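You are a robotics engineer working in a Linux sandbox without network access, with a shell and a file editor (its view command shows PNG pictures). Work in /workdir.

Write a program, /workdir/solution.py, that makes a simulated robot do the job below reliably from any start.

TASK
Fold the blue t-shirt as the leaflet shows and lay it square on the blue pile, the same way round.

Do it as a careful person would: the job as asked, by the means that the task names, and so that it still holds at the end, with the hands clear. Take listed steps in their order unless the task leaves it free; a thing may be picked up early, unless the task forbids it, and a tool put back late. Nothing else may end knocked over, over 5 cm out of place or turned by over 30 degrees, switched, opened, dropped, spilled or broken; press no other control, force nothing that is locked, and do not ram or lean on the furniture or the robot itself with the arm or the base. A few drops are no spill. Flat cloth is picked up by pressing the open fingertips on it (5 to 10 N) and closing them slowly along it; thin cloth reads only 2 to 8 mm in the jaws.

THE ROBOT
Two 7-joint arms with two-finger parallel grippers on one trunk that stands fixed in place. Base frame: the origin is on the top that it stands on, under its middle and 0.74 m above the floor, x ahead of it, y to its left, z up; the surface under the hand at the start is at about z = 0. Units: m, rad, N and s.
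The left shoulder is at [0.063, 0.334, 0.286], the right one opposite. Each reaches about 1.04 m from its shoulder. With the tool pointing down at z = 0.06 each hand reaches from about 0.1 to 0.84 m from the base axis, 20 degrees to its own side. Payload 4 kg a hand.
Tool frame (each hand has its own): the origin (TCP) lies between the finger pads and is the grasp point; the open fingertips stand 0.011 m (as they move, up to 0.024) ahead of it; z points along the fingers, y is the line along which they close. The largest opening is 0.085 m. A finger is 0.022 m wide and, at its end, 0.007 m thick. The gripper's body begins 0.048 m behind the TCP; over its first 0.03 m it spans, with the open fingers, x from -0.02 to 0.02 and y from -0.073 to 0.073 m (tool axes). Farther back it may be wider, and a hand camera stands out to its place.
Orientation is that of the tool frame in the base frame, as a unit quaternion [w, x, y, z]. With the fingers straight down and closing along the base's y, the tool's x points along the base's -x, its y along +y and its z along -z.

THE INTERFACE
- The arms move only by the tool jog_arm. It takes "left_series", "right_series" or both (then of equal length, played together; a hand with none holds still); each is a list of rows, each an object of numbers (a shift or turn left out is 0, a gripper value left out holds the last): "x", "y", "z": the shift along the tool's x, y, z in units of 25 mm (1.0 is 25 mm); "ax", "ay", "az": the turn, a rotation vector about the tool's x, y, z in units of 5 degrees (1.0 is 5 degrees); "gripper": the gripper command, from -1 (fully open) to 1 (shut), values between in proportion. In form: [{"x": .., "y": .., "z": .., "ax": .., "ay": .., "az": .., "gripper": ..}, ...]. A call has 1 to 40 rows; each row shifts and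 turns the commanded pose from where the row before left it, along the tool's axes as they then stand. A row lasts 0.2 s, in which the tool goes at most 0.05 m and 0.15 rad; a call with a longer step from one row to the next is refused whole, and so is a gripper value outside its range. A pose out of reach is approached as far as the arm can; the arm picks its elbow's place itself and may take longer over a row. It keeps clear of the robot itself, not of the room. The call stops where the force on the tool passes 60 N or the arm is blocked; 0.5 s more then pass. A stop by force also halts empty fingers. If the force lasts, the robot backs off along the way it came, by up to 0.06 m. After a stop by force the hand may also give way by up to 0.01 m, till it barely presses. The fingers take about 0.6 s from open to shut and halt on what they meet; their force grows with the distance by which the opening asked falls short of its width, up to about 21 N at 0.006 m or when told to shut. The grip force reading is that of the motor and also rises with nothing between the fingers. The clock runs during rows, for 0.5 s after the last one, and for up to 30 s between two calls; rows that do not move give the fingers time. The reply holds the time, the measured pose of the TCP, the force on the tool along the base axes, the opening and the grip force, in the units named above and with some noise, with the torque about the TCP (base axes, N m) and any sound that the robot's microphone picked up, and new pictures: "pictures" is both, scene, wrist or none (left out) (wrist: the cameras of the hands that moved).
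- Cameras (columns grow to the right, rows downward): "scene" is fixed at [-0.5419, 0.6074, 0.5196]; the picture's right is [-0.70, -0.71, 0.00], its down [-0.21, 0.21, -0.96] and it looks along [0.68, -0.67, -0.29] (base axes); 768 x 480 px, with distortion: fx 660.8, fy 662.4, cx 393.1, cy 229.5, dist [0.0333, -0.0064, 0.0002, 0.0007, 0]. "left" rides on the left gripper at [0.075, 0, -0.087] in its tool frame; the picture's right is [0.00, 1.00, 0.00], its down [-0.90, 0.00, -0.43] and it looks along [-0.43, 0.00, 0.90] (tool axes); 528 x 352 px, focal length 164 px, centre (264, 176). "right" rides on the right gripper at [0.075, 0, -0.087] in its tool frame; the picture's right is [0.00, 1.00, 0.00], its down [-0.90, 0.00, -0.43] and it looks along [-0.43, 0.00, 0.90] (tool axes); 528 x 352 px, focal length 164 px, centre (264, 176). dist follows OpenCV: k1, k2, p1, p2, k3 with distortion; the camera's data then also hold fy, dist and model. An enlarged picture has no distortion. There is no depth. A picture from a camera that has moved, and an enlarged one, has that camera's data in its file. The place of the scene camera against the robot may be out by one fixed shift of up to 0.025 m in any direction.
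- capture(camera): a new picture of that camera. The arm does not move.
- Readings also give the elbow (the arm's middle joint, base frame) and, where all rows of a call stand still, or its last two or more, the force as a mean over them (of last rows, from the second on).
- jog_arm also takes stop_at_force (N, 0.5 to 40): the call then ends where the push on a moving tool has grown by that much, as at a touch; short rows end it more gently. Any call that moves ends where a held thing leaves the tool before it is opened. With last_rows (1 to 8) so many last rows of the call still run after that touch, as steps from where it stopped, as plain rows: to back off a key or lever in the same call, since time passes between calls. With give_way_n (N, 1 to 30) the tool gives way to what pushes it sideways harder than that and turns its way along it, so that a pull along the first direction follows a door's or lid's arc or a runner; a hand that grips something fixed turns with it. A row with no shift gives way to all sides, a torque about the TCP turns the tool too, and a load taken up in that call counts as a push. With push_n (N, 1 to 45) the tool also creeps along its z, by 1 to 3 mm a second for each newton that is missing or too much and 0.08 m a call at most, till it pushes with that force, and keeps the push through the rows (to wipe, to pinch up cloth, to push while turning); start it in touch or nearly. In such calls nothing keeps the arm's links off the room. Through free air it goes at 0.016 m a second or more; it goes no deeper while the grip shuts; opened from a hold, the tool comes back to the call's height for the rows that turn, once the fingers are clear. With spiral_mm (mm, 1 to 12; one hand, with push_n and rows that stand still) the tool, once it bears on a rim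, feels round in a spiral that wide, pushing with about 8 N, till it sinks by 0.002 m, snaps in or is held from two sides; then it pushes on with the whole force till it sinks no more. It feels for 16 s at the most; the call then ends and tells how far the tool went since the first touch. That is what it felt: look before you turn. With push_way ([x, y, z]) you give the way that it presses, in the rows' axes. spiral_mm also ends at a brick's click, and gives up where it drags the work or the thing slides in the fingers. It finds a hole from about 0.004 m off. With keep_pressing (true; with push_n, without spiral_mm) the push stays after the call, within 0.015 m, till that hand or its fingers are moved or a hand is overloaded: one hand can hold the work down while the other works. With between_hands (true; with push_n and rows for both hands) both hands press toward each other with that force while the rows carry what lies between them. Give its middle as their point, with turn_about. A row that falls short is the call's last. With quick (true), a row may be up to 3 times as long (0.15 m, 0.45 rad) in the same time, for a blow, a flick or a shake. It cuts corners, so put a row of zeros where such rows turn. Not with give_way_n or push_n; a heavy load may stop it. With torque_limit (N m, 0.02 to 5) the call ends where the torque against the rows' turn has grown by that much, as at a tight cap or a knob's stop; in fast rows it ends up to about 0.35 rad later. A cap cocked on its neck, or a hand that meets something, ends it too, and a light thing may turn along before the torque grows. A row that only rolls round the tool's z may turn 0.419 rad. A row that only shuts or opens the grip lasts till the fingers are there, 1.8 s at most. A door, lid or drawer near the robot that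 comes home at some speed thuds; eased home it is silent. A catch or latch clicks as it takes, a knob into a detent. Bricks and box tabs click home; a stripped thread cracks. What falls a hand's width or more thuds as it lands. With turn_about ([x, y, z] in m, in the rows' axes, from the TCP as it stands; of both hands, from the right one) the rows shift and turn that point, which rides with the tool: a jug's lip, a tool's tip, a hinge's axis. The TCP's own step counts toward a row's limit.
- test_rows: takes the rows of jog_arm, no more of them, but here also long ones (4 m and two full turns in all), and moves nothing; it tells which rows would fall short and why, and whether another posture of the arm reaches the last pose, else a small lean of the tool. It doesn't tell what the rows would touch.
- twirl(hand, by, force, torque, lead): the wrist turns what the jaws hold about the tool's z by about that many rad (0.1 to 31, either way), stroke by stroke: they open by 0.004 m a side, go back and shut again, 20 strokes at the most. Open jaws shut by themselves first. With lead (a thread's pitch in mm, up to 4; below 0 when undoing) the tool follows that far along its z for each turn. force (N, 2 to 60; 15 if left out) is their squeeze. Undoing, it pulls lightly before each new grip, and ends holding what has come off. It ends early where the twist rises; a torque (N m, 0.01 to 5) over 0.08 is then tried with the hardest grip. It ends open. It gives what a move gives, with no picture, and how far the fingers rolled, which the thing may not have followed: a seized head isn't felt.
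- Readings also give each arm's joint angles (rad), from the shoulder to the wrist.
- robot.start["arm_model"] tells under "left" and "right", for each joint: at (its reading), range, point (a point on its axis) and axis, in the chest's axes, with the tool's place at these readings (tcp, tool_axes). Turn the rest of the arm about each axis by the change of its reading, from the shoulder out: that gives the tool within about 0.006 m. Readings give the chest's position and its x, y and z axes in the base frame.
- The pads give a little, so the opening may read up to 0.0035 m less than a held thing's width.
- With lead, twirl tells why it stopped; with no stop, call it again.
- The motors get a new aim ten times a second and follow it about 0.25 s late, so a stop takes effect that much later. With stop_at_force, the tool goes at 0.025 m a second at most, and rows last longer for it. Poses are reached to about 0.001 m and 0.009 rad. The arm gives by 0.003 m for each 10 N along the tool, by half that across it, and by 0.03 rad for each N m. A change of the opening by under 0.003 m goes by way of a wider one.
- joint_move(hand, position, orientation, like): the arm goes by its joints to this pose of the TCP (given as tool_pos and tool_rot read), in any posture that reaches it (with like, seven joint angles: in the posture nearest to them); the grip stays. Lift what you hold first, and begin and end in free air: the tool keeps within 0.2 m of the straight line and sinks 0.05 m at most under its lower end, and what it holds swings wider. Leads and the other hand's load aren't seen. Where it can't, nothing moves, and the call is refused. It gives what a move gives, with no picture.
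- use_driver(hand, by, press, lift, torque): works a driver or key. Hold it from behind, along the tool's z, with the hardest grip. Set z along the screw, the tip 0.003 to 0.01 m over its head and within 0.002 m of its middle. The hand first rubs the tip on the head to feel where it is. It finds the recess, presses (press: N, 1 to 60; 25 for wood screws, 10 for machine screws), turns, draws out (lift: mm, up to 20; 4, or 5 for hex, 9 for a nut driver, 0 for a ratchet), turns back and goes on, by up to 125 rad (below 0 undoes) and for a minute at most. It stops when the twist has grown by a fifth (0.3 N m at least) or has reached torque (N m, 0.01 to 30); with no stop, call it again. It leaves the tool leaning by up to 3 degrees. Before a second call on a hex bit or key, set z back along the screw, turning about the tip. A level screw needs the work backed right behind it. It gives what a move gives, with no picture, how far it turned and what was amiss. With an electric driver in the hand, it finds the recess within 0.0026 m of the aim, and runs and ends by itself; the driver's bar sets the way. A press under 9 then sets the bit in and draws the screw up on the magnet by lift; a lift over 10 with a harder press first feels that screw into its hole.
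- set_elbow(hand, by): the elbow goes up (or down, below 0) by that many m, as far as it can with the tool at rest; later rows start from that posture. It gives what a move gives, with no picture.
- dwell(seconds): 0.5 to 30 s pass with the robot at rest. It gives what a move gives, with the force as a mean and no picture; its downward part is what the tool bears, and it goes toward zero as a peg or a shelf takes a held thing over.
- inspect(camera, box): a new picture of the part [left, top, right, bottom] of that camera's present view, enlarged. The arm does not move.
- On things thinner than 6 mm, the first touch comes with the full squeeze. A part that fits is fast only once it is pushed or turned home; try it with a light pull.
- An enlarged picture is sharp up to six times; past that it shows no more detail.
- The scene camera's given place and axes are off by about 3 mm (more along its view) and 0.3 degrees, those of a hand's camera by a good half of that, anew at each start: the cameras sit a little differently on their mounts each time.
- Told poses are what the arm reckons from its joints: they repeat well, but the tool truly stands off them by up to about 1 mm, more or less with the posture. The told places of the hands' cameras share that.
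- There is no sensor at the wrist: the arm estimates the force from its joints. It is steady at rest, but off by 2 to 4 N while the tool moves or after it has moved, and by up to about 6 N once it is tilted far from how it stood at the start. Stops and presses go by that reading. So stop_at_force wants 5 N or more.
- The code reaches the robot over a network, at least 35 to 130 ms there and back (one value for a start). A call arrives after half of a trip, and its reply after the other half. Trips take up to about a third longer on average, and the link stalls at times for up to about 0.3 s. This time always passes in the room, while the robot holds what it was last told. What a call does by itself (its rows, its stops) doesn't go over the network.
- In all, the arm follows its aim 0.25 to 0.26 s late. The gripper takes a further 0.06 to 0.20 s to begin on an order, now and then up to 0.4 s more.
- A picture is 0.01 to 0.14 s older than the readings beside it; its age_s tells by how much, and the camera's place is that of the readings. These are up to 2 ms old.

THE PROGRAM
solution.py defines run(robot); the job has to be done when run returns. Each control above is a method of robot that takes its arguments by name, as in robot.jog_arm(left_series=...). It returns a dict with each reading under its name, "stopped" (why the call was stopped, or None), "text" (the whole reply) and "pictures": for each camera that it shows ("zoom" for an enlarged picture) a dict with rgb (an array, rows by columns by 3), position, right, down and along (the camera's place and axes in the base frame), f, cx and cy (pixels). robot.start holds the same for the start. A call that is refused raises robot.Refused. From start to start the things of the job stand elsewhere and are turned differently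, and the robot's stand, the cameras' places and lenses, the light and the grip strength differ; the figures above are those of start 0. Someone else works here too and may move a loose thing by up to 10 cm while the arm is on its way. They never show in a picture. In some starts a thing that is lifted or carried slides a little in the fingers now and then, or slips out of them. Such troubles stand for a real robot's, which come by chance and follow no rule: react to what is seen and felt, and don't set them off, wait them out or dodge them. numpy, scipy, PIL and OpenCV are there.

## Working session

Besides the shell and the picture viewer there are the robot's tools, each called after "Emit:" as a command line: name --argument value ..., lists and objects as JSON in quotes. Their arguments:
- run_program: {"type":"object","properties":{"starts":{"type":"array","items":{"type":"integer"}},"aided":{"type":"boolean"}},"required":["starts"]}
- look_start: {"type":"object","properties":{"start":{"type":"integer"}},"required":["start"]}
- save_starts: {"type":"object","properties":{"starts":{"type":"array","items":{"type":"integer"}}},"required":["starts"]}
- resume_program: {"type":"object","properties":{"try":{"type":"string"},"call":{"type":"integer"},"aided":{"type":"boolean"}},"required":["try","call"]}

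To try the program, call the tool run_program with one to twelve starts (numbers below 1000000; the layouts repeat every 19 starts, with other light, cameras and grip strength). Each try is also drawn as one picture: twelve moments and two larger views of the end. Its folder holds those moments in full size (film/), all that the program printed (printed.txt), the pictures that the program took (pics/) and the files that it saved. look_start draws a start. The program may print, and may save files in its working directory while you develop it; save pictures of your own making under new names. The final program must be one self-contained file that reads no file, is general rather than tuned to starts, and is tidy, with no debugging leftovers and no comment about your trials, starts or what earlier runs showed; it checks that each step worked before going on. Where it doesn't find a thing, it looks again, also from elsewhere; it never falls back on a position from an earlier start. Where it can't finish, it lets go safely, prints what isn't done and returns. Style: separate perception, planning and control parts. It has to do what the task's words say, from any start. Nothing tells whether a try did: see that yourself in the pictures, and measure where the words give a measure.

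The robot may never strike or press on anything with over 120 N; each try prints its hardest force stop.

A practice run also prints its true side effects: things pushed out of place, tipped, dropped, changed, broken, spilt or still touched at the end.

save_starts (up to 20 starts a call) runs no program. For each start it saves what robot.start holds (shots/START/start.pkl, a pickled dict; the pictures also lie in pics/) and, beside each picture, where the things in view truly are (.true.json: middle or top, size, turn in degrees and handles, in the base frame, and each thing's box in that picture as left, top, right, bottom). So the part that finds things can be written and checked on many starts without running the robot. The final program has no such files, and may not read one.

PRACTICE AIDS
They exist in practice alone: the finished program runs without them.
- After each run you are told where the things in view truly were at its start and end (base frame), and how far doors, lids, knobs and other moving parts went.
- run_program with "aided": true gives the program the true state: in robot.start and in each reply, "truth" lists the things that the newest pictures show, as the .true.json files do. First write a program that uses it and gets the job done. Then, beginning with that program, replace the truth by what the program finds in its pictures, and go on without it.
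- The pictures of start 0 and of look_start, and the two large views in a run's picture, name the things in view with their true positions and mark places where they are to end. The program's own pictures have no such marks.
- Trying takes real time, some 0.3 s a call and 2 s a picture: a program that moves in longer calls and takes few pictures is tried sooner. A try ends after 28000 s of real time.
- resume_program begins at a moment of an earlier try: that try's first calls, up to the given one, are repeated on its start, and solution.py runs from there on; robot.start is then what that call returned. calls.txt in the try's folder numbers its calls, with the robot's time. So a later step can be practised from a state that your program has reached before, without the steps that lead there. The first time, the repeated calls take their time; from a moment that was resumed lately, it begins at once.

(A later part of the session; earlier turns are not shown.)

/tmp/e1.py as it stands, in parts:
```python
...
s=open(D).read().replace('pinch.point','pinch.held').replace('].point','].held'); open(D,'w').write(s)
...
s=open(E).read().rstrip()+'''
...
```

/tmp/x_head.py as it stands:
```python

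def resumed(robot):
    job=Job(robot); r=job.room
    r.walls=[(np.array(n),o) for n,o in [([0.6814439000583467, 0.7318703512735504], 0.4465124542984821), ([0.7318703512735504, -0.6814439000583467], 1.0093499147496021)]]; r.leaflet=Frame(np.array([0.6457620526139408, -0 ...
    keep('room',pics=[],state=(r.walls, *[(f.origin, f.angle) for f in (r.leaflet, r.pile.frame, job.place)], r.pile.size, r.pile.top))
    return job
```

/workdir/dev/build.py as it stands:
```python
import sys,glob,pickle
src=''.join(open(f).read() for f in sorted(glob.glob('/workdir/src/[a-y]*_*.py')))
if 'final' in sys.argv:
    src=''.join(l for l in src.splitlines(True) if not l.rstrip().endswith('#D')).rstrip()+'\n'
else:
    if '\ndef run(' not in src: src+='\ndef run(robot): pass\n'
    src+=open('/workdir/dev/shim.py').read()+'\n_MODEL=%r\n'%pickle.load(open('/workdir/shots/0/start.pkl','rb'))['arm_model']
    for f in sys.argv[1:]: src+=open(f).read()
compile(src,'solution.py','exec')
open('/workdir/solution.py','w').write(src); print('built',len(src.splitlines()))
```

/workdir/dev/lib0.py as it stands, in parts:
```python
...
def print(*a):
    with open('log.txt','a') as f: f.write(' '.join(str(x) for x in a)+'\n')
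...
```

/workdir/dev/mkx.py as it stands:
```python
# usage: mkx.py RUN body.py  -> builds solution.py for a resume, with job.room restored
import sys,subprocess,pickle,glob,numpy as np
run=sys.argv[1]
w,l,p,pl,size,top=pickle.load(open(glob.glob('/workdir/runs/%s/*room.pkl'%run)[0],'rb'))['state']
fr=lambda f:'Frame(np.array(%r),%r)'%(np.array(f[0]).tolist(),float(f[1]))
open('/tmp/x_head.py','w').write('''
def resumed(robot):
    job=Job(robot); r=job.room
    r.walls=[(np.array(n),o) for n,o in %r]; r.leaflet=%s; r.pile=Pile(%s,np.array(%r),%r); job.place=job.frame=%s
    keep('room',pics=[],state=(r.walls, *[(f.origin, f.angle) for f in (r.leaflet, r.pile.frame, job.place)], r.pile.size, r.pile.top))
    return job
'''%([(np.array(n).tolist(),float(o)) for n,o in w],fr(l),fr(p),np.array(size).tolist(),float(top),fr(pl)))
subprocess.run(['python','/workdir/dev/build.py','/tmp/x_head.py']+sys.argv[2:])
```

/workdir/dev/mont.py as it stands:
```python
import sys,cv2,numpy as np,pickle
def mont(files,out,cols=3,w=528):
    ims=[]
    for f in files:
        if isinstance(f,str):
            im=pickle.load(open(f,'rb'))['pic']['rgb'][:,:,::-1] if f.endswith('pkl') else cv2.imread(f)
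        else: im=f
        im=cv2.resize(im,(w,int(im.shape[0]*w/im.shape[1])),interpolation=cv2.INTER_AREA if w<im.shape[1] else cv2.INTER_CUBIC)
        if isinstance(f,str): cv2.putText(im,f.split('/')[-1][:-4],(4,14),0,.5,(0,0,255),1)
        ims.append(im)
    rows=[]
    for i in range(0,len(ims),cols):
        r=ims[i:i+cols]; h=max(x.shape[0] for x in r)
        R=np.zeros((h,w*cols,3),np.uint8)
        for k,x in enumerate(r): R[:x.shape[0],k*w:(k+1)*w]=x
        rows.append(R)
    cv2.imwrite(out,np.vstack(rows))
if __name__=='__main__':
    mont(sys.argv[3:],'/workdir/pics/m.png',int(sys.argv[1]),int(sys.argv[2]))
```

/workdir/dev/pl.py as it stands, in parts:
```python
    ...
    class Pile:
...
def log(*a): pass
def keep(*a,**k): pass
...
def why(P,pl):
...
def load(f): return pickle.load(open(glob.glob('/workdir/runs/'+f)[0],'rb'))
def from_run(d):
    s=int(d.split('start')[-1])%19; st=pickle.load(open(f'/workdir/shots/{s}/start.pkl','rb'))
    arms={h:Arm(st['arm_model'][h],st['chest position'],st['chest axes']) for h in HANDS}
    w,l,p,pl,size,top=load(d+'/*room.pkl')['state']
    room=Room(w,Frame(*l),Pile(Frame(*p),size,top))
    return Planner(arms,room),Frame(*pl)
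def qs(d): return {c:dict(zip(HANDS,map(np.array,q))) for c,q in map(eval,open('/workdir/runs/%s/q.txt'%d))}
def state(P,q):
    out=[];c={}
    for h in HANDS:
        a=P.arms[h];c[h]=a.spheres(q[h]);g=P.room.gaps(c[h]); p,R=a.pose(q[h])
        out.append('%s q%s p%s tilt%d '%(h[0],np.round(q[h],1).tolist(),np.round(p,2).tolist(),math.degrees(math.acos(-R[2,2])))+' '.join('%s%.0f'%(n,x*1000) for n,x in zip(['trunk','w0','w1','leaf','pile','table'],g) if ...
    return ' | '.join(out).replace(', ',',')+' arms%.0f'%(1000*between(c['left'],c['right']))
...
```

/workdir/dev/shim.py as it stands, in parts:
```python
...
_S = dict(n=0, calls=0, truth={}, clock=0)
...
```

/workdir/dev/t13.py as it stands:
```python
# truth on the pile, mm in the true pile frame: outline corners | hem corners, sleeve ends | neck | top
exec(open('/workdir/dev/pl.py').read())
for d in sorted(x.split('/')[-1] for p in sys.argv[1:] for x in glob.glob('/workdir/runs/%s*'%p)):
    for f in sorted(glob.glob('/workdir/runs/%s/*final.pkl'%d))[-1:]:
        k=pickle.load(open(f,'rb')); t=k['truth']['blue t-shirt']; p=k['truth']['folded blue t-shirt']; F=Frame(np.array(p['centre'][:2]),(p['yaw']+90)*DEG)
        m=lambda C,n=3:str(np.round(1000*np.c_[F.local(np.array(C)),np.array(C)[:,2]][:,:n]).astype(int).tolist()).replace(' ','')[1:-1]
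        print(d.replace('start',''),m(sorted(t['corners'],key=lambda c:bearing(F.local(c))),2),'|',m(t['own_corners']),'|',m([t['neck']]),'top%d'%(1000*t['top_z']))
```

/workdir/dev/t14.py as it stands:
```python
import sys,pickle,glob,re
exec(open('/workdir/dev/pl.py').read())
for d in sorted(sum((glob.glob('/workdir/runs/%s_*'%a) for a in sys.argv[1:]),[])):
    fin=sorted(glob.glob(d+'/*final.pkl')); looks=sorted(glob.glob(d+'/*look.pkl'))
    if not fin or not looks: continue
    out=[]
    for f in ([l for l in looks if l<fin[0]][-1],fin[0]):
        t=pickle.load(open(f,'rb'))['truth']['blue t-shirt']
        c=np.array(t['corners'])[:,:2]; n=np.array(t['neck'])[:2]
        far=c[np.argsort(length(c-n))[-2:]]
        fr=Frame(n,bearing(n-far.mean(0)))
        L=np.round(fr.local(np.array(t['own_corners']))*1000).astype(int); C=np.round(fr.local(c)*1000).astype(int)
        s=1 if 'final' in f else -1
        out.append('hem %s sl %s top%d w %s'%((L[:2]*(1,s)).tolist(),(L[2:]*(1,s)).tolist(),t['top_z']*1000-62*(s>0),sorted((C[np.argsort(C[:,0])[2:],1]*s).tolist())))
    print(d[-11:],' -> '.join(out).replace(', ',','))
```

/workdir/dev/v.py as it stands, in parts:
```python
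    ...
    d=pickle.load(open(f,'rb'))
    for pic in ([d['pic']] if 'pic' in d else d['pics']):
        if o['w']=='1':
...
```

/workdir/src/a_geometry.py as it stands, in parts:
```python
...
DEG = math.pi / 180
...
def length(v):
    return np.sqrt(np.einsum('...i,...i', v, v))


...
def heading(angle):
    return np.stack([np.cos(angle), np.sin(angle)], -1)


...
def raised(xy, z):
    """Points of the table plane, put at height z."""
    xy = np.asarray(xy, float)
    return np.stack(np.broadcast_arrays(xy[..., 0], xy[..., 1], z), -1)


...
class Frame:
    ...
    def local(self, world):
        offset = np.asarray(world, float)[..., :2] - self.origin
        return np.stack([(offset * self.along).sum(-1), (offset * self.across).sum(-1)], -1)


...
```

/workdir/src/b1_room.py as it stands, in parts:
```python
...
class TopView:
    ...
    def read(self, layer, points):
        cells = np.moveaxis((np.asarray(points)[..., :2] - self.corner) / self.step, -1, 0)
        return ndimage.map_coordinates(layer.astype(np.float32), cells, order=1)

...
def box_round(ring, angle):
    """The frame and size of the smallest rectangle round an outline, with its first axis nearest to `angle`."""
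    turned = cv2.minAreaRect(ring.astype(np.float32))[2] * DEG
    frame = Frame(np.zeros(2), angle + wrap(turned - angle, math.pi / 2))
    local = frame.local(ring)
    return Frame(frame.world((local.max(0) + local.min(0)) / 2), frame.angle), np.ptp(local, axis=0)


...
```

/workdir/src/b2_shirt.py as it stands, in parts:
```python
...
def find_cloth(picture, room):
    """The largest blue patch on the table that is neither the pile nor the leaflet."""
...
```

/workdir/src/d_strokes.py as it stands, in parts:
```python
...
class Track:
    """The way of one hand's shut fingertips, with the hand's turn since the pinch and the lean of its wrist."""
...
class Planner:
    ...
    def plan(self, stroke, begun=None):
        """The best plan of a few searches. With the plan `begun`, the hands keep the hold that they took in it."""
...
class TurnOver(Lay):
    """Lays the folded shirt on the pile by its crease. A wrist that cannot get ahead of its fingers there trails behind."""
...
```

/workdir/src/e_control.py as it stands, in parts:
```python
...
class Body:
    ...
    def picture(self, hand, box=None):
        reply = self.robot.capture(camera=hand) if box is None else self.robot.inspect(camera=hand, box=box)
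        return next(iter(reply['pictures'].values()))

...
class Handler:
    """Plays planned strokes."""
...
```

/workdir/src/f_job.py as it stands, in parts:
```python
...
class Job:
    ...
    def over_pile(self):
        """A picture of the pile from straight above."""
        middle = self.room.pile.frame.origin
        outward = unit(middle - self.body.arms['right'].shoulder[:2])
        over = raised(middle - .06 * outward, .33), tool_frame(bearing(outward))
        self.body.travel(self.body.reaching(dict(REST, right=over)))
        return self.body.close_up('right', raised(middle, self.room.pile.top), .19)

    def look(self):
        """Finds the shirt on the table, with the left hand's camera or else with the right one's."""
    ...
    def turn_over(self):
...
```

```bash
cd /workdir && cat > dev/x_v2.py <<'E'
H=.14
def tracks(self, settings):
    first, second = self.pinches[0].held, self.pinches[1].held
    end = self.end(settings); c0=(first+second)/2; along=self.pinches[0].inward
    fwd=np.array([0,0.0,.03,.10,.17]+[.17]*15); carry=np.clip((np.arange(20)-4)/8,0,1); sink=np.clip((np.arange(20)-12)/7,0,1); rise=np.clip(np.arange(20)/4,0,1)
    behind=np.interp(sink*7,[0,1,2,5,7],[self.drop+.015,self.drop-.02,self.drop-.05,.075,0])
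    z=np.r_[self.pinches[0].height,.07,H-.02,[H]*9,np.interp(np.arange(8),[0,2,5,7],[H,H-.005,self.floor+self.landing+.018,self.floor+self.landing])]
    middle=(c0+fwd[:,None]*along)*(1-carry[:,None])+(end.origin-behind[:,None]*end.along)*carry[:,None]
    turned=settings[:,2:3]*carry; span=length(second-first)*(1-rise)+self.span*rise
    ahead = heading(self.line + turned + settings[:, 3:4] * math.pi / 2); out=[]
    for pinch, sign, lean in zip(self.pinches, (-1, 1), settings.T[7:, :, None]):
        trailing = np.maximum(-lean, 0) * sink
        tips = raised(middle + sign * span[:, None] / 2 * heading(self.line + turned) - .02 * trailing[..., None] * ahead, z + .035 * trailing)
        out.append(Track(tips, turned, (15 * DEG * (rise - sink) + lean * sink)[..., None] * ahead))
    return out
TurnOver.tracks=tracks
TurnOver.faults=lambda self,settings,tracks,room: np.hstack([5 * np.tanh(settings[:, :1] / .015), 4 * np.minimum(settings[:, 7:], 0)])
E
cat > dev/x_tr.py <<'E'
_follow=Handler.follow
def follow(self,plan,at,goal,holding=False):
    for k in (5,13,16,18):
        if holding and at<k<goal:
            at=_follow(self,plan,at,k,holding); keep('hang',pics=[self.body.picture(c) for c in('scene','right')]); t=_S['truth']['blue t-shirt']
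            log('TRUE',np.c_[self.body.room.pile.frame.local(t['own_corners']+[t['neck']]),np.array(t['own_corners']+[t['neck']])[:,2]])
    return _follow(self,plan,at,goal,holding)
Handler.follow=follow
def experiment(robot):
    job=resumed(robot); job.look(); job.find_pile_again=lambda:0; job.turn_over()
    keep('final',pics=[job.over_pile(),job.body.picture('scene')])
E
python - <<'E'
exec(open('dev/pl.py').read())
exec(open('dev/x_v2.py').read())
P,place=from_run('025_start53')
c2=find_cloth(load('025_start53/022_look.pkl')['pic'],P.room)
pk=Pile(*box_round(c2.outline,place.angle),0.)
p=P.plan(TurnOver(pk,P.room.pile,c2.edge)); print(p.cost,p.strain,p.settings,why(P,p))
E
python dev/mkx.py 025_start53 dev/x_v2.py dev/x_tr.py
```

```text
6.869032591316811 0.025156497955322266 [-0.    -0.    -0.08  -1.     0.     0.     0.03  -0.439  0.611] l:trunk20@5 l:far0.982@20 arms19@1
built 1817
```

Emit:
resume_program --try "025_start53" --call 116 --aided true

```text
start 53: the program ran to its end; ended at 379 s after 35 calls; force stops 0; side effects: none; picture: runs/034_start53/film.png
truly, at the start (base frame, m): blue t-shirt middle [0.223, -0.116, 0.026], its own corners (two of the hem, then the upper outer ends) [[0.239, -0.106, 0.001], [0.173, -0.099, 0.001], [0.131, -0.094, 0.005], [0.321, -0.108, 0.001]], the middle of its top edge [0.131, -0.047, 0.001], 24% lying open; folded blue t-shirt middle [0.391, -0.494, 0.052], turned -28.0 degrees; folded blue t-shirt middle [0.398, -0.485, 0.031], turned -27.0 degrees; folded blue t-shirt middle [0.389, -0.486, 0.01], turned -29.0 degrees; leaflet middle [0.718, -0.286, 0.133], turned -47.0 degrees
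truly, at the end (base frame, m): blue t-shirt middle [0.383, -0.497, 0.076], its own corners (two of the hem, then the upper outer ends) [[0.357, -0.381, 0.069], [0.466, -0.431, 0.068], [0.427, -0.471, 0.079], [0.357, -0.475, 0.075]], the middle of its top edge [0.437, -0.394, 0.064], 28% lying open; folded blue t-shirt middle [0.392, -0.497, 0.052], turned -30.0 degrees; folded blue t-shirt middle [0.398, -0.485, 0.031], turned -27.0 degrees; folded blue t-shirt middle [0.389, -0.486, 0.01], turned -30.0 degrees
```

```bash
cd /workdir; grep "TRUE\|CRASH\| | " runs/034_start53/log.txt | cut -c1-170; python dev/t14.py 034; python dev/t13.py 034;  python dev/v.py -w 1 -t 1 -n 4 -p 470 runs/034_start53/*hang.pkl runs/034_start53/*final.pkl
```

```text
[17 t354 r181] TRUE [[0.116, 0.243, 0.002], [0.129, 0.155, 0.008], [0.157, 0.177, 0.028], [0.135, 0.228, 0.052], [0.124, 0.205, 0.002]]
[20 t357 r214] TRUE [[0.145, 0.073, 0.002], [0.146, 0.027, 0.014], [0.17, -0.005, 0.035], [0.149, 0.042, 0.054], [0.152, 0.038, 0.002]]
[23 t358 r238] TRUE [[0.146, 0.074, 0.002], [0.149, 0.0, 0.014], [0.139, -0.01, 0.061], [0.107, 0.044, 0.076], [0.176, 0.009, 0.004]]
[26 t360 r279] TRUE [[0.128, 0.074, 0.024], [0.143, -0.026, 0.038], [0.105, -0.016, 0.075], [0.068, 0.042, 0.075], [0.153, 0.008, 0.027]]
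034_start53 hem [[7,39],[-6,-50]] sl [[-75,-29],[-114,24]] top42 w [-104,83] -> hem [[-22,78],[-21,-42]] sl [[-74,-24],[-107,38]] top37 w [-84,97]
034_53 [-85,-89],[111,-72],[79,107],[-102,80] | [83,88,69],[94,-31,68],[40,-17,79],[2,41,75] | [112,13,64] top99
```

View /workdir/pics/m.png

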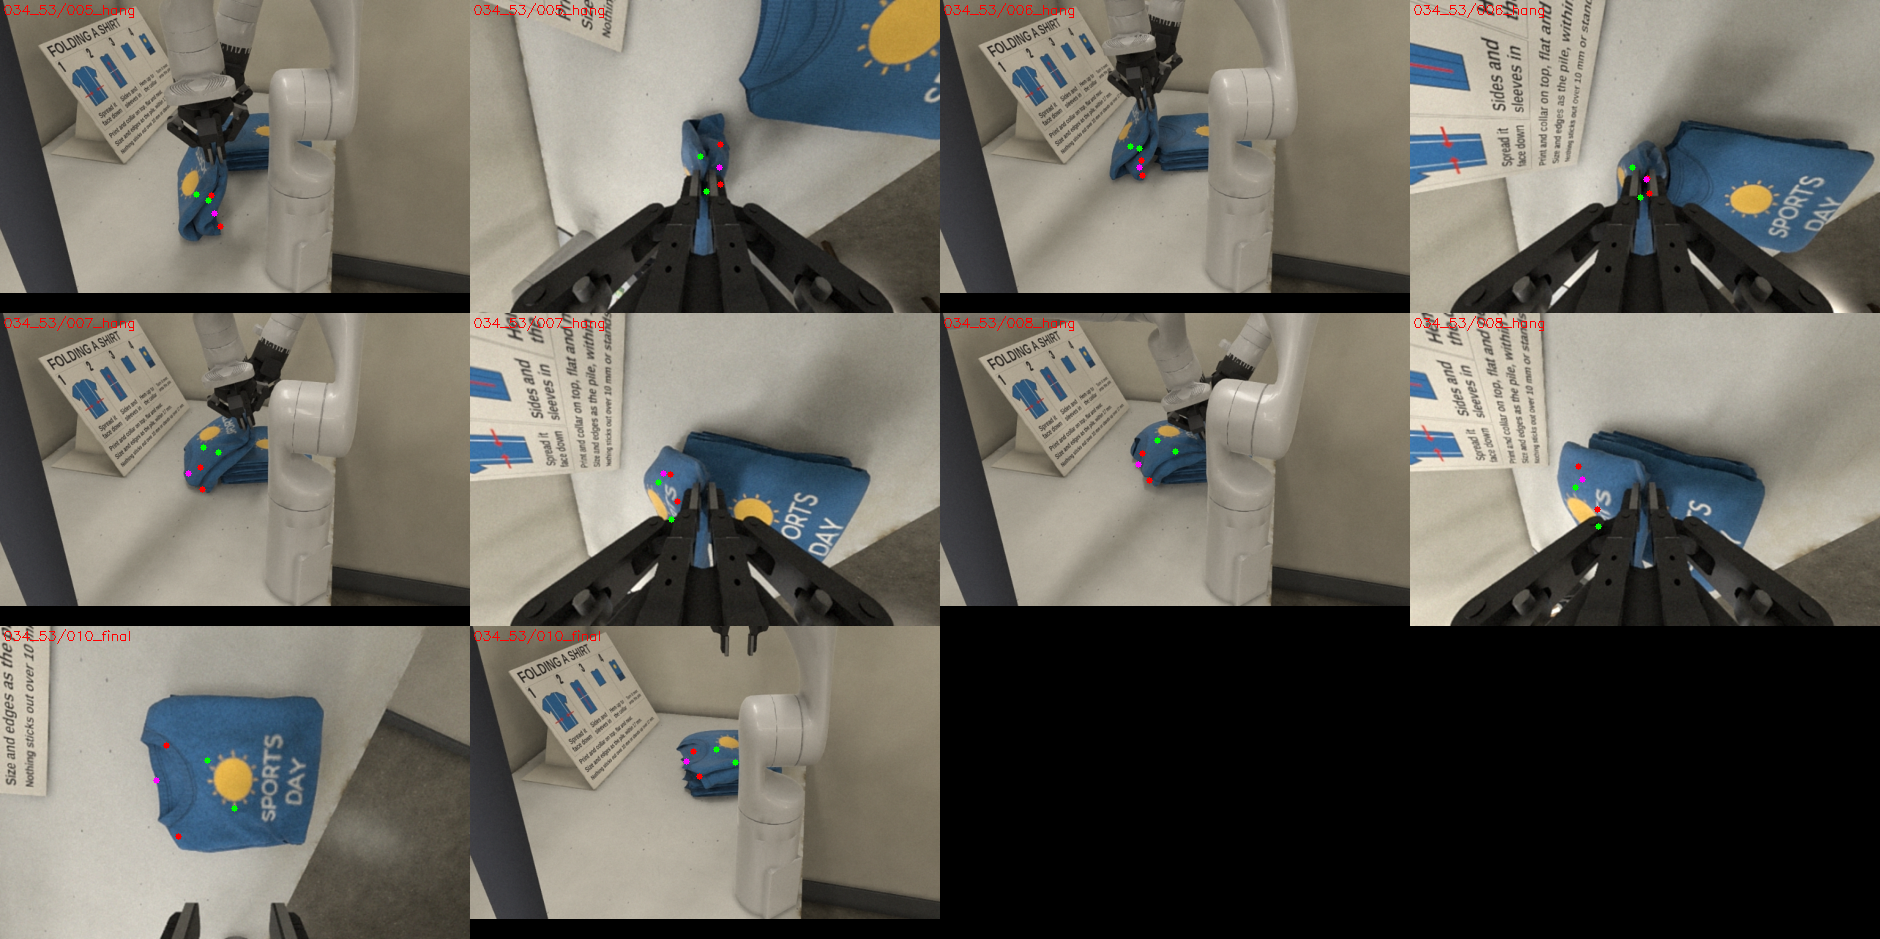

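```bash
cd /workdir; F=""; for d in 030_start57 030_start64 030_start67 032_start89 030_start59 030_start69 032_start72 032_start73 032_start76 032_start90; do L=($(ls runs/$d/*look.pkl)); n=$(grep "KEEP.*look\|PLAN Fold" runs/$d/log.txt | grep -B1 -m1 "PLAN Fold" | head -1 | sed 's/.*KEEP //;s/ .*//'); m=$(grep "KEEP.*look\|STRIP" runs/$d/log.txt | grep -B1 -m1 "STRIP" | head -1 | sed 's/.*KEEP //;s/ .*//'); F="$F runs/$d/$(printf %03d $n)_look.pkl runs/$d/$(printf %03d $m)_look.pkl $(ls runs/$d/*final.pkl | tail -1)"; done; sed -i "s/else d\['pics'\]):/else d['pics'][:int(o.get('k',9))]):/" dev/v.py; python dev/v.py -c shirt -r 0.27 -n 6 -p 315 -t 1 -k 1 $F
```

```text
(no output)
```

View /workdir/pics/m.png

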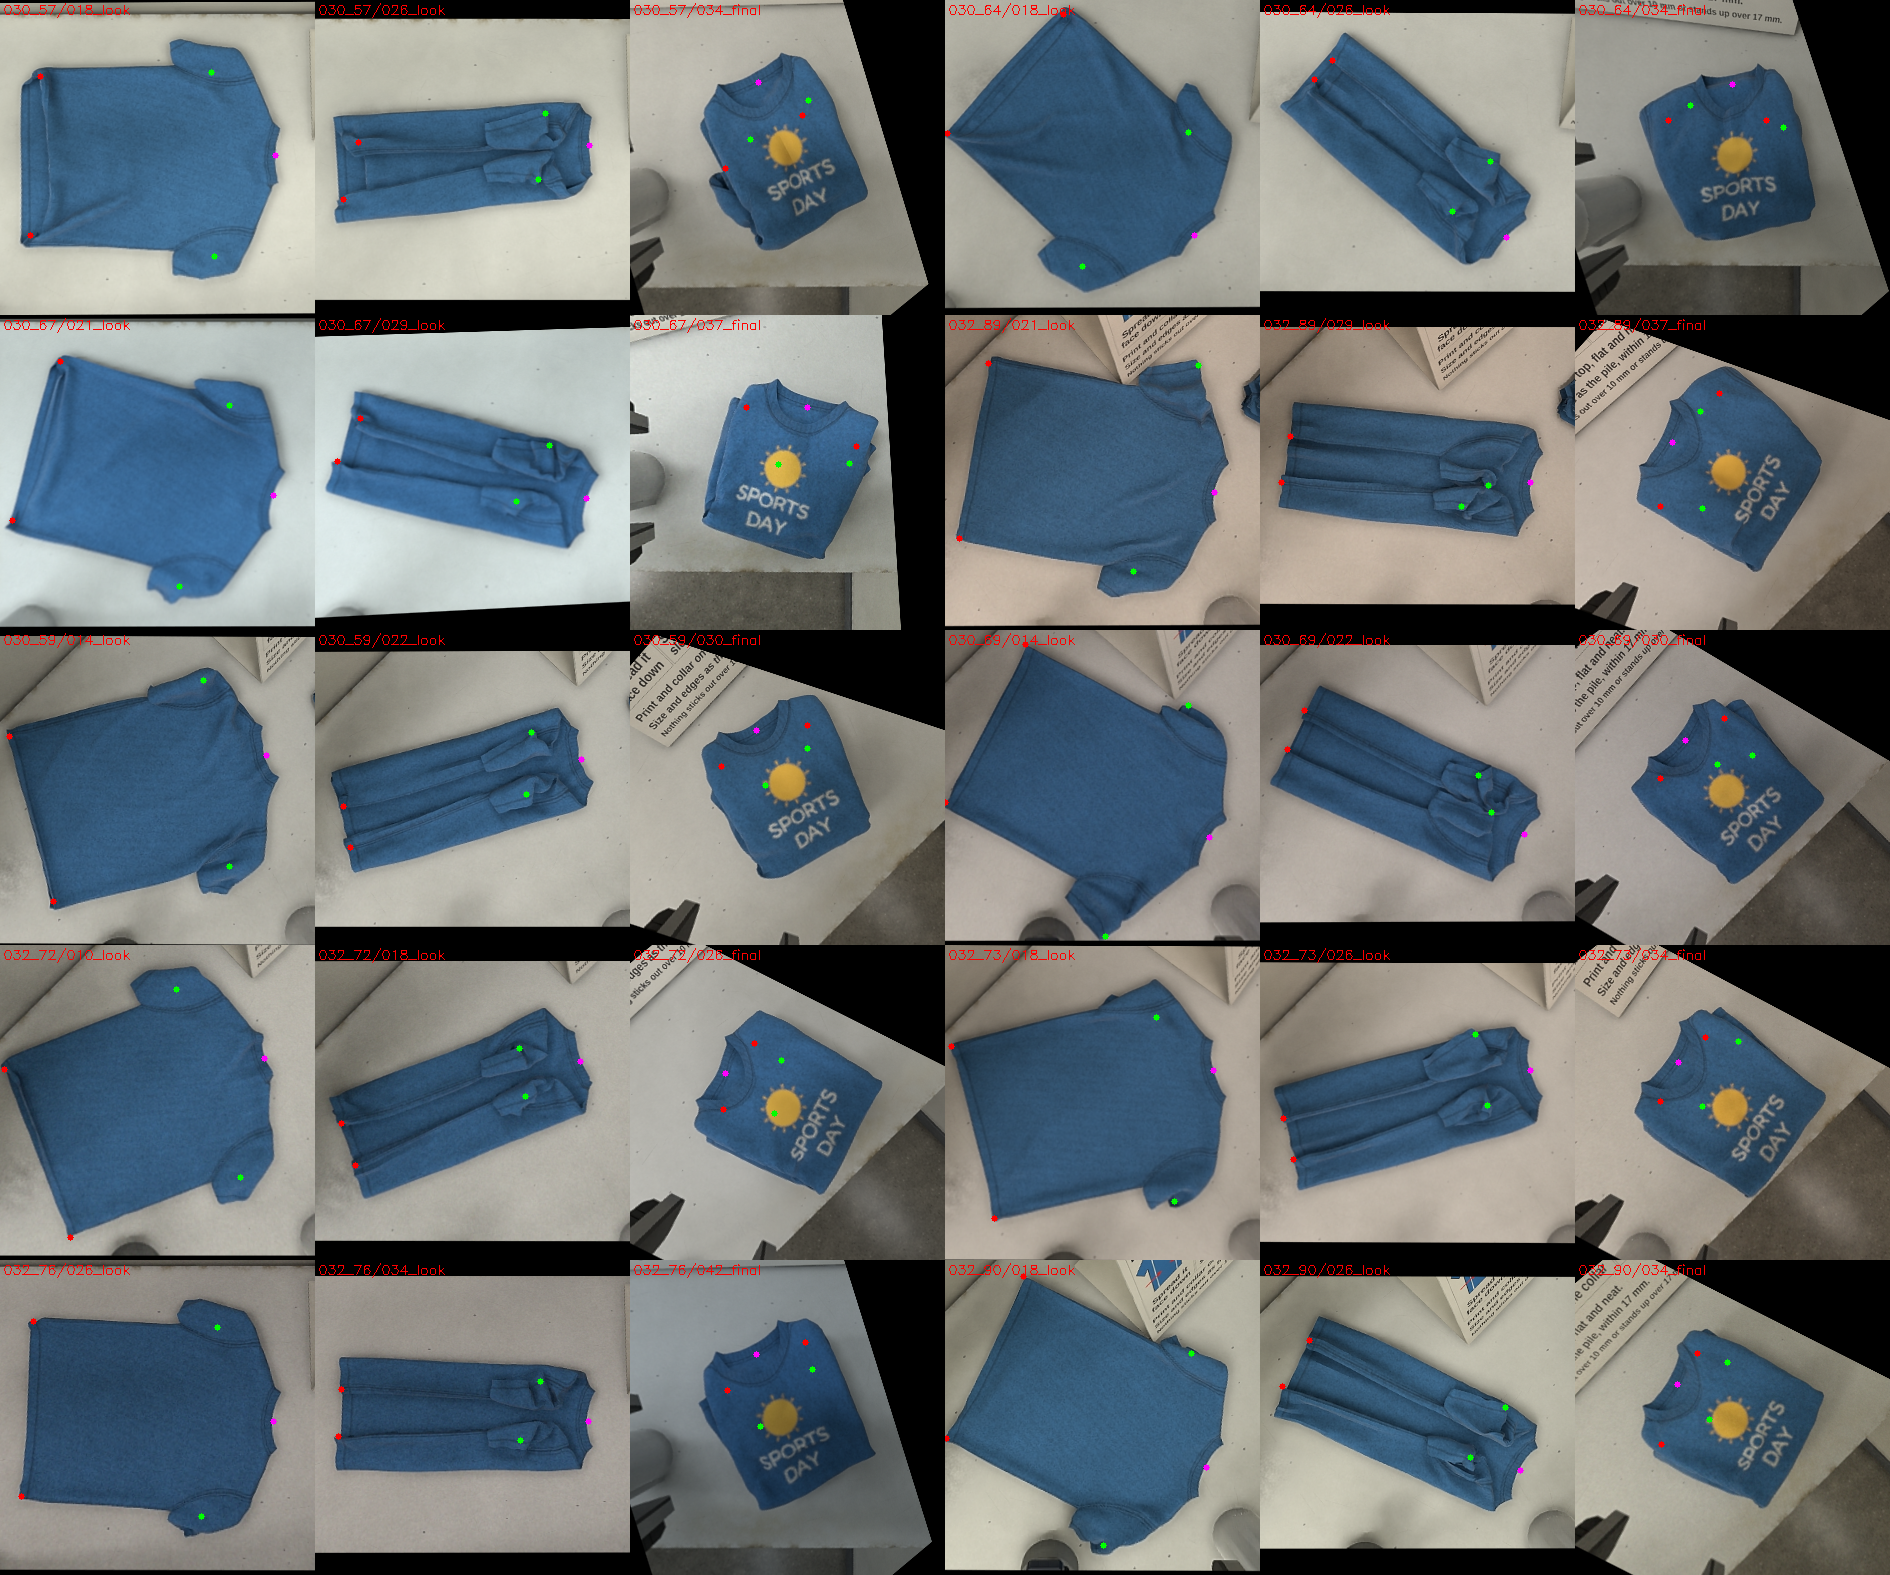

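```bash
cd /workdir && for d in 028_start53 031_start53 030_start57 030_start64 030_start67 032_start89 030_start59 030_start68 030_start69 032_start72 032_start73 032_start76 032_start90; do echo -n "$d "; grep "PLAN TurnOver" runs/$d/log.txt | sed 's/.*strain [0-9.]* //' | tr -d ' \n'; grep -A22 "PLAN TurnOver" runs/$d/log.txt | grep "jog" | sed -n '2p;5p' | sed 's/.*jog l \[[^,]*,[^,]*,\([^]]*\)\] F\(\[[^]]*\]\) \(g[0-9.]*\) r \[[^,]*,[^,]*,\([^]]*\)\] F\(\[[^]]*\]\) \(g[0-9.]*\)/ |\1\4 \3 \6/' | tr -d '\n'; echo; done; python dev/v.py -w 1 -t 1 -n 5 -p 380 runs/032_start89/03[3-6]*.pkl runs/032_start72/02[2-5]*.pkl
```

```text
028_start53 [0.0,0.0,1.0][-0.001,-0.0,-0.08,-1.0,0.013,-0.036,0.035][[7,23,37],[6,26,41]] | 0.03 0.03 g32.9 g33.1 | 0.303 0.297 g7.1 g7.1
031_start53 [0.0,0.0,1.0][-0.0,-0.0,-0.086,-1.0,-0.0,-0.0,0.032,-0.449,0.611][[7,16,34],[7,15,35]] | 0.029 0.03 g33.1 g33.1 | 0.301 0.298 g6.4 g5.5
030_start57 [0.0,1.0,1.0][-0.001,0.0,-1.21,-1.0,0.008,0.0,0.033,-0.81,0.608][[16,25,55],[14,15,35]] | 0.03 0.03 g32.8 g32.8 | 0.32 0.317 g3.2 g5.3
030_start64 [0.0,1.0,1.0][-0.002,0.0,-0.588,-1.0,0.005,-0.002,0.032,-0.845,0.61][[16,26,54],[14,14,35]] | 0.03 0.031 g33.7 g33.3 | 0.312 0.309 g2.3 g6.9
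030_start67 [0.0,1.0,1.0][-0.005,0.0,-1.698,-1.0,-0.0,-0.074,0.036,-1.004,0.611][[9,46,61],[17,16,35]] | 0.03 0.031 g34.1 g33.6 | 0.309 0.303 g7.2 g7.2
032_start89 [0.0,0.0,1.0][-0.0,-0.0,-0.49,-1.0,-0.0,0.0,0.038,-0.439,0.611][[9,36,32],[5,52,35]] | 0.03 0.029 g33.2 g33.7 | 0.302 0.297 g3.3 g2.9
030_start59 [0.0,0.0,1.0][-0.0,-0.0,-1.428,-1.0,-0.001,0.017,0.028,0.155,0.611][[7,33,20],[6,22,35]] | 0.029 0.029 g33.7 g33.7 | 0.303 0.298 g3.6 g5.0
030_start68 [0.0,1.0,1.0][-0.084,-0.0,-1.817,-1.0,-0.029,0.022,0.021,-0.58,0.611][[15,49,44],[14,17,35]] | 0.03 0.03 g34.0 g33.5 | 0.31 0.312 g4.1 g7.3
030_start69 [0.0,0.0,1.0][-0.0,-0.0,-0.419,-1.0,-0.0,-0.001,0.033,-0.385,0.611][[7,38,40],[7,15,35]] | 0.029 0.029 g34.0 g33.2 | 0.304 0.303 g6.8 g7.2
032_start72 [0.0,0.0,1.0][-0.0,-0.0,-0.859,-1.0,-0.003,-0.016,0.034,-0.449,0.611][[7,23,35],[7,23,35]] | 0.03 0.029 g33.3 g34.0 | 0.309 0.305 g6.3 g6.9
032_start73 [0.0,0.0,1.0][-0.0,-0.0,-0.967,-1.0,0.0,0.0,0.031,-0.436,0.611][[7,16,28],[7,15,35]] | 0.03 0.03 g33.9 g33.5 | 0.308 0.304 g6.2 g6.2
032_start76 [0.0,1.0,1.0][-0.001,0.001,-1.089,-1.0,0.001,-0.001,0.032,-0.844,0.613][[16,24,55],[14,15,35]] | 0.03 0.031 g33.6 g33.3 | 0.304 0.301 g6.3 g7.3
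032_start90 [0.0,0.0,1.0][-0.0,-0.0,-0.02,-1.0,0.0,-0.0,0.033,-0.471,0.611][[7,24,41],[7,15,35]] | 0.03 0.03 g33.1 g33.1 | 0.3 0.295 g6.8 g5.6
```

View /workdir/pics/m.png

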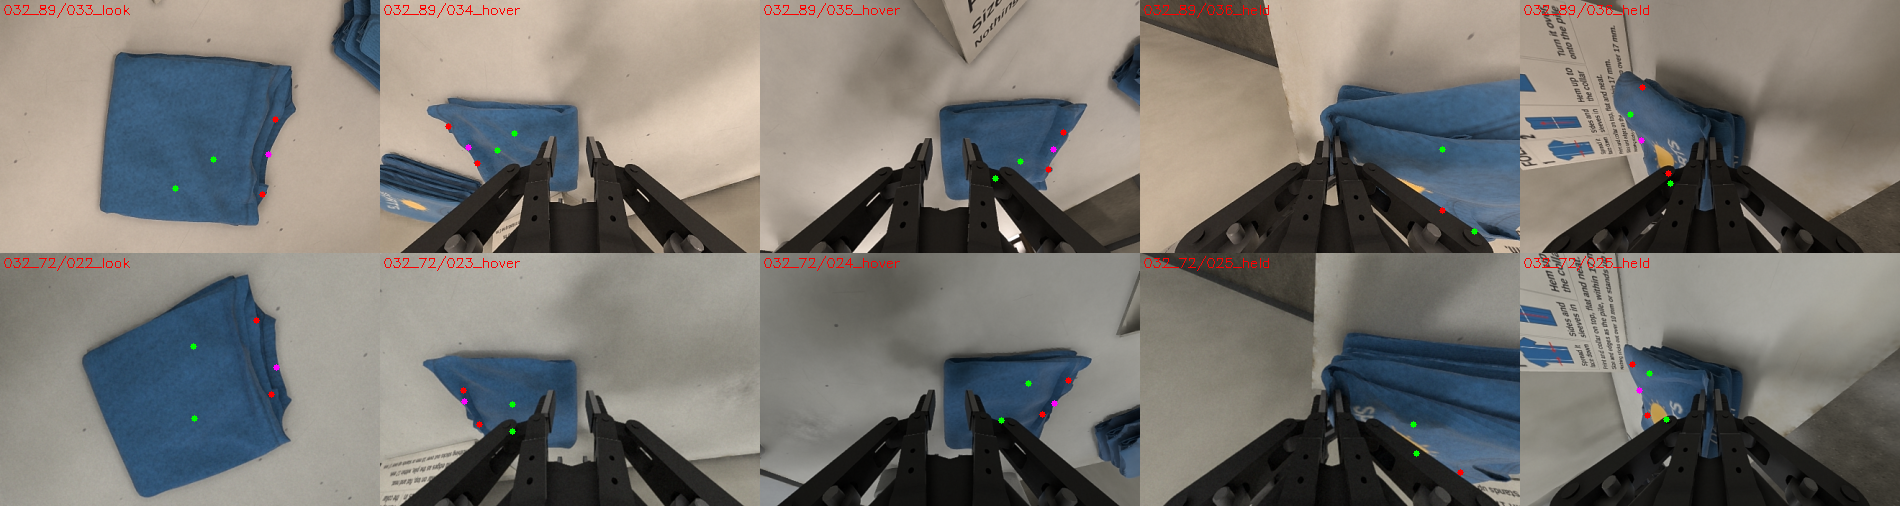

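```bash
cd /workdir && cat > dev/gp.py <<'E'
import re,sys,glob
for d in sorted(sum((glob.glob('/workdir/runs/%s_*'%a) for a in sys.argv[2:]),[])):
    L=open(d+'/log.txt').read().split('PLAN ')[1:]; out=[]
    for b in L:
        if not re.match(sys.argv[1],b): continue
        J=re.findall(r'\[\d+ t(\d+) r\d+\]\s+\. jog l \[.*?\] F\[.*?(-?\d+)\] g(\S+) r \[.*?\] F\[.*?(-?\d+)\] g(\S+)',b)
        if len(J)>4: out.append('%s F%s,%s %s,%s>%s,%s(%ds)>%s,%s'%(b[:2],J[2][1],J[2][3],J[2][2],J[2][4],J[3][2],J[3][4],int(J[3][0])-int(J[2][0]),J[4][2],J[4][4]))
    if out: print(d[-11:],' | '.join(out))
E
python dev/gp.py Turn 028 030 031 032 034; python dev/gp.py . 032 | head -4
```

```text
028_start53 Tu F6,10 8.5,8.7>8.5,8.7(6s)>7.1,7.1
030_start57 Tu F7,7 7.1,5.7>7.1,6.1(6s)>3.2,5.3
030_start59 Tu F10,9 5.0,9.2>4.0,5.9(1s)>3.6,5.0
030_start60 Tu F11,9 9.5,8.7>7.6,8.7(6s)>6.8,7.2
030_start64 Tu F10,10 6.3,8.9>2.3,8.9(6s)>2.3,6.9
030_start67 Tu F12,5 8.9,8.9>8.9,8.9(6s)>7.2,7.2
030_start68 Tu F8,8 5.7,8.9>4.9,8.9(5s)>4.1,7.3
030_start69 Tu F8,9 8.8,8.8>8.8,8.8(6s)>6.8,7.2
031_start53 Tu F7,10 9.7,8.7>6.9,6.4(2s)>6.4,5.5
032_start72 Tu F14,10 7.3,9.2>7.3,7.6(6s)>6.3,6.9
032_start73 Tu F8,10 10.5,7.4>6.6,7.4(6s)>6.2,6.2
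032_start76 Tu F10,8 10.5,9.5>8.8,8.0(1s)>6.3,7.3
032_start79 Tu F10,7 8.0,8.0>8.0,8.0(6s)>7.0,6.7
032_start89 Tu F10,7 4.8,7.3>4.0,3.3(1s)>3.3,2.9
032_start90 Tu F13,8 8.5,9.2>8.5,6.5(6s)>6.8,5.6
034_start53 Tu F8,8 8.5,7.6>8.5,7.6(5s)>7.6,6.0
032_start72 Sh F6,6 5.6,6.3>5.6,6.3(6s)>2.6,4.0 | He F4,1 7.3,7.3>2.3,3.6(1s)>2.3,3.3 | Fo F3,3 7.3,6.9>2.3,1.7(1s)>2.3,1.7 | Fo F6,6 5.3,4.3>2.3,2.3(1s)>2.3,2.3 | Fo F7,2 5.3,5.6>5.3,3.3(5s)>5.0,2.6 | Tu F14,10 7.3,9.2>7.3,7.6(6s)>6.3,6.9
032_start73 Sh F4,7 3.9,5.9>3.9,5.9(5s)>3.5,3.5 | He F0,5 5.9,4.7>2.0,2.7(1s)>2.0,2.3 | Sh F0,2 4.7,4.7>2.3,2.3(1s)>2.3,2.3 | He F2,2 3.9,4.7>2.7,2.3(2s)>2.7,2.3 | Fo F2,3 4.3,4.3>3.1,3.1(1s)>3.1,3.1 | Fo F5,2 3.9,4.3>2.7,2.0(6s)>2.7,2.0 | Fo F4,5 4.3,6.2>4.3,2.7(6s)>3.9,2.3 | Tu F8,10 10.5,7.4>6.6,7.4(6s)>6.2,6.2
032_start74 Sh F5,4 5.6,6.4>2.4,6.4(5s)>2.0,3.6 | He F0,1 4.8,7.2>0.4,2.8(1s)>40.4,39.6 | He F2,6 4.4,4.4>1.6,2.4(1s)>1.2,2.4 | Sh F3,1 6.4,5.6>3.6,2.8(1s)>3.6,2.8 | He F2,3 4.8,6.8>2.4,6.8(6s)>2.4,3.2 | Sh F3,0 5.2,4.4>2.8,2.0(1s)>2.8,2.0 | He F1,1 7.6,6.8>3.2,2.4(1s)>2.8,2.4 | Sh F3,1 4.8,4.8>2.0,2.4(1s)>2.0,2.4 | He F1,0 4.4,6.4>2.4,2.0(1s)>2.4,1.6 | Fo F1,4 5.6,4.4>2.4,4.4(6s)>2.4,4.4 | Fo F4,-2 4.8,85.2>4.8,85.2(5s)>4.4,85.2 | Fo F2,2 6.8,6.4>2.0,2.8(1s)>2.0,2.8 | Fo F6,-1 5.2,85.2>2.8,85.2(1s)>2.8,85.2 | Sh F6,2 5.2,2.8>2.8,2.4(1s)>2.8,2.4
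032_start75 Sh F2,4 4.3,6.0>2.8,6.0(6s)>2.8,3.6 | He F-2,3 6.9,7.1>2.4,2.4(1s)>2.4,2.4 | Sh F0,1 6.4,4.3>2.4,0.0(1s)>40.5,40.0 | Sh F0,0 4.3,4.1>3.2,0.0(1s)>40.0,40.0 | Sh F1,3 4.8,7.6>3.2,2.0(6s)>3.2,1.5 | He F0,0 6.4,7.1>1.5,1.3(1s)>1.5,1.3 | Sh F0,1 40.5,40.5>40.5,40.5(0s)>40.5,40.5
```

```bash
cd /workdir; grep -n "" runs/032_start75/log.txt | sed -n '/^[0-9]*:\[13[5-9]/,$p' | grep -v "KEEP\|plan \|hover\|pull" | cut -d: -f2- | cut -c1-190 | grep -v "^\[14[7-9]\|^\[15[01]" | head -42; python - <<'E'
exec(open('dev/pl.py').read())
for d,cs in (('032_start75',(143,144,145,146,152,153,161,162,164)),('032_start81',(309,310,328)),('032_start89',(18,19))):
    P,_=from_run(d); Q=qs(d)
    for c in cs:
        if c in Q: print(d[-2:],c,state(P,Q[c]))
E
```

```text
[135 t379 r2966]   . joi l [0.312, 0.151, 0.14] F[2, 0, 0] g85.3 r [-0.05, -0.267, 0.346] F[0, 0, 1] g85.3
[136 t383 r2971]   . joi l [0.312, 0.151, 0.14] F[2, 0, 0] g85.3 r [0.08, 0.072, 0.136] F[1, -1, 2] g85.3
[137 t384 r2973]   . jog l [0.305, 0.16, 0.081] F[1, -1, 1] g27.6 r [0.06, 0.071, 0.08] F[1, -1, 1] g27.6
[142 t386 r2984]   . jog l [0.301, 0.16, 0.026] F[0, 0, 1] g27.6 r [0.046, 0.062, 0.028] F[1, 0, 1] g27.6
[143 t388 r3012]   . jog l [0.305, 0.15, 0.026] F[-1, 1, 0] g6.4 r [0.05, 0.052, 0.028] F[1, 0, 0] g7.1
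[144 t389 r3041]   . jog l [0.305, 0.15, 0.027] F[-1, 0, 0] g1.5 r [0.05, 0.053, 0.029] F[1, 0, 3] g1.3
[144 t389 r3041] dev 0.028 0.026
[145 t390 r3073]   . jog l [0.304, 0.149, 0.062] F[0, 1, -2] g1.5 r [0.05, 0.051, 0.043] F[2, -1, 0] g1.3
[145 t390 r3073]    | right hand out of reach, approached as far as the arm can: row 1 (row 1: the arm would meet the robot's body; short by 0.021 m and 0.017 rad)
[145 t390 r3073] dev 0.243 0.207
[146 t391 r3110]   . jog l [0.304, 0.148, 0.098] F[0, 0, -2] g1.5 r [0.05, 0.051, 0.042] F[2, 0, 0] g1.3
[146 t391 r3110]    | right hand out of reach, approached as far as the arm can: row 1 (row 1: the arm would meet the robot's body; short by 0.04 m and 0.035 rad)
[146 t391 r3110] dev 0.445 0.499
[152 t395 r3214]   . jog l [0.329, 0.071, 0.25] F[-6, 0, -6] g1.5 r [0.053, 0.052, 0.044] F[6, -2, 5] g1.3
[152 t395 r3214]    | right hand out of reach, approached as far as the arm can: row 1 (row 1: the arm would meet the robot's body; short by 0.041 m and 0.017 rad)
[152 t395 r3214] dev 0.92 1.15
[152 t395 r3214] REPOSTURE
[153 t400 r3284]   . joi l [0.333, 0.072, 0.253] F[0, 0, 0] g1.5 r [0.172, -0.266, 0.457] F[0, -1, 0] g0.0
[153 t400 r3284]    | stopped (right hand): the held thing left the tool; the commanded pose is now the measured one
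[153 t400 r3284] TROUBLE <run_path>.Trouble: stopped (right hand): the held thing left the tool; the commanded pose is now the measured one
[154 t401 r3303]   . jog l [0.333, 0.072, 0.253] F[0, 0, 0] g39.6 r [0.172, -0.266, 0.457] F[0, 0, 0] g40.0
[154 t401 r3303] travel ['l', 'r']
[155 t411 r3322]   . joi l [0.32, -0.045, 0.479] F[1, 0, -1] g39.6 r [0.172, -0.266, 0.457] F[-1, -1, 0] g40.0
[156 t416 r3330]   . joi l [0.32, -0.045, 0.48] F[1, 0, -1] g39.6 r [0.34, -0.52, 0.45] F[0, 0, 0] g40.0
[157 t417 r3332]   . jog l [0.32, -0.045, 0.48] F[1, 0, -1] g85.3 r [0.34, -0.519, 0.451] F[0, 0, 1] g85.3
[159 t417 r3334] SHIRT   area 0.063 [0.189, -0.059] 87 [21.6, 8.7, 0.0, 3.4, -17.7, 27.9]
[159 t417 r3339] PLAN Shake cost 7.5 strain 0.06 [0.0, 1.0, 0.0] [-0.012, -0.003, -0.282, -1.0, -0.027, -0.033, 0.055, 0.343, 0.569] [[4, 23, 16], [4, 56, 36]]
[159 t417 r3339] travel ['l', 'r']
[160 t426 r3350]   . joi l [0.376, 0.144, 0.14] F[0, -2, 1] g85.3 r [0.34, -0.519, 0.451] F[-1, -1, 1] g85.3
[161 t429 r3355]   . joi l [0.377, 0.144, 0.14] F[0, -1, 0] g85.3 r [0.369, -0.149, 0.141] F[0, 0, 0] g85.3
[162 t431 r3357]   . jog l [0.383, 0.151, 0.087] F[0, 1, 1] g34.4 r [0.377, -0.158, 0.084] F[-1, -2, 0] g34.4
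[162 t431 r3357]    | the left forearm leant on something, up to 22 N
[162 t431 r3357]    | stops so far: 1
[162 t431 r3357]    | stopped in row 3 (left hand): the arm was blocked; the commanded pose is now the measured one
[162 t431 r3357] TROUBLE <run_path>.Trouble: stopped in row 3 (left hand): the arm was blocked; the commanded pose is now the measured one
[163 t432 r3359]   . jog l [0.384, 0.151, 0.087] F[1, 1, 0] g40.0 r [0.377, -0.158, 0.084] F[0, -2, 0] g40.5
[163 t432 r3359]    | stops so far: 1
[164 t433 r3360]   . jog l [0.382, 0.149, 0.111] F[1, 1, 0] g40.5 r [0.377, -0.158, 0.084] F[0, -1, 1] g40.5
[164 t433 r3360]    | the left forearm leant on something, up to 31 N
[164 t433 r3360]    | stops so far: 2
[164 t433 r3360]    | stopped in row 3 (left hand): the arm was blocked; the commanded pose is now the measured one
[164 t433 r3360] FAILED stopped in row 3 (left hand): the arm was blocked; the commanded pose is now the measured one
75 143 l q[0.5,0.6,-0.0,2.3,-0.3,0.2,2.5] p[0.3,0.15,0.03] tilt4 w014 | r q[1.2,0.8,-0.4,1.8,0.1,0.8,-0.9] p[0.05,0.05,0.03] tilt19 trunk14 arms46
75 144 l q[0.5,0.6,-0.0,2.3,-0.3,0.2,2.5] p[0.3,0.15,0.03] tilt4 w014 | r q[1.2,0.8,-0.4,1.8,0.1,0.8,-0.9] p[0.05,0.05,0.03] tilt19 trunk14 arms46
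75 145 l q[0.6,0.4,0.0,2.4,-0.3,0.3,2.6] p[0.3,0.15,0.06] tilt6  | r q[1.2,0.8,-0.4,1.8,0.1,0.9,-0.9] p[0.05,0.05,0.04] tilt18 trunk10 arms43
75 146 l q[0.5,0.3,0.0,2.4,-0.3,0.4,2.5] p[0.3,0.15,0.1] tilt8  | r q[1.2,0.8,-0.4,1.8,0.1,0.9,-0.9] p[0.05,0.05,0.04] tilt19 trunk10 arms44
75 152 l q[0.6,0.0,-0.0,2.1,-0.2,0.7,2.2] p[0.33,0.07,0.25] tilt19  | r q[1.2,0.8,-0.4,1.8,0.1,0.9,-0.9] p[0.05,0.05,0.04] tilt18 trunk11 arms42
75 153 l q[0.6,0.0,-0.0,2.1,-0.2,0.7,2.2] p[0.33,0.07,0.25] tilt20  | r q[1.0,-0.4,0.0,1.7,0.2,1.9,-0.3] p[0.17,-0.27,0.46] tilt11  arms267
75 161 l q[0.6,0.4,0.2,2.0,-0.2,0.8,0.5] p[0.38,0.14,0.14] tilt3 w019 | r q[0.3,0.4,-0.2,2.0,0.0,0.8,0.2] p[0.37,-0.15,0.14] tilt4  arms142
75 162 l q[0.6,0.5,0.1,2.0,-0.2,0.6,0.5] p[0.38,0.15,0.09] tilt3 w010 | r q[0.3,0.5,-0.2,2.1,0.1,0.6,0.2] p[0.38,-0.16,0.08] tilt4  arms156
75 164 l q[0.6,0.4,0.1,2.0,-0.2,0.7,0.5] p[0.38,0.15,0.11] tilt4 w010 | r q[0.3,0.5,-0.2,2.1,0.1,0.6,0.2] p[0.38,-0.16,0.08] tilt4  arms156
81 309 l q[1.4,0.7,-0.3,1.8,0.2,0.9,-0.2] p[0.05,-0.06,0.07] tilt13 trunk16 | r q[1.0,0.8,-0.6,1.8,0.7,0.7,-0.9] p[0.18,0.14,0.06] tilt6  arms17
81 310 l q[1.4,0.7,-0.3,1.8,0.2,0.9,-0.2] p[0.05,-0.06,0.07] tilt13 trunk17 | r q[1.0,0.8,-0.5,1.8,0.8,0.7,-1.0] p[0.19,0.14,0.04] tilt6  arms19
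81 328 l q[1.5,0.7,-0.2,1.8,0.2,0.9,-0.2] p[0.05,-0.06,0.07] tilt13 trunk14 | r q[1.0,0.8,-0.6,1.8,0.8,0.7,-1.0] p[0.19,0.14,0.04] tilt7  arms27
89 18 l q[1.7,0.7,0.1,1.9,0.1,0.7,0.1] p[0.06,-0.06,0.03] tilt9 trunk5 | r q[0.5,0.6,-0.3,2.2,0.2,0.4,0.1] p[0.3,-0.1,0.03] tilt4  arms117
89 19 l q[1.7,0.7,0.1,1.9,0.1,0.7,0.1] p[0.06,-0.06,0.03] tilt9 trunk6 | r q[0.5,0.6,-0.3,2.2,0.2,0.3,0.2] p[0.3,-0.1,0.03] tilt4  arms115
```

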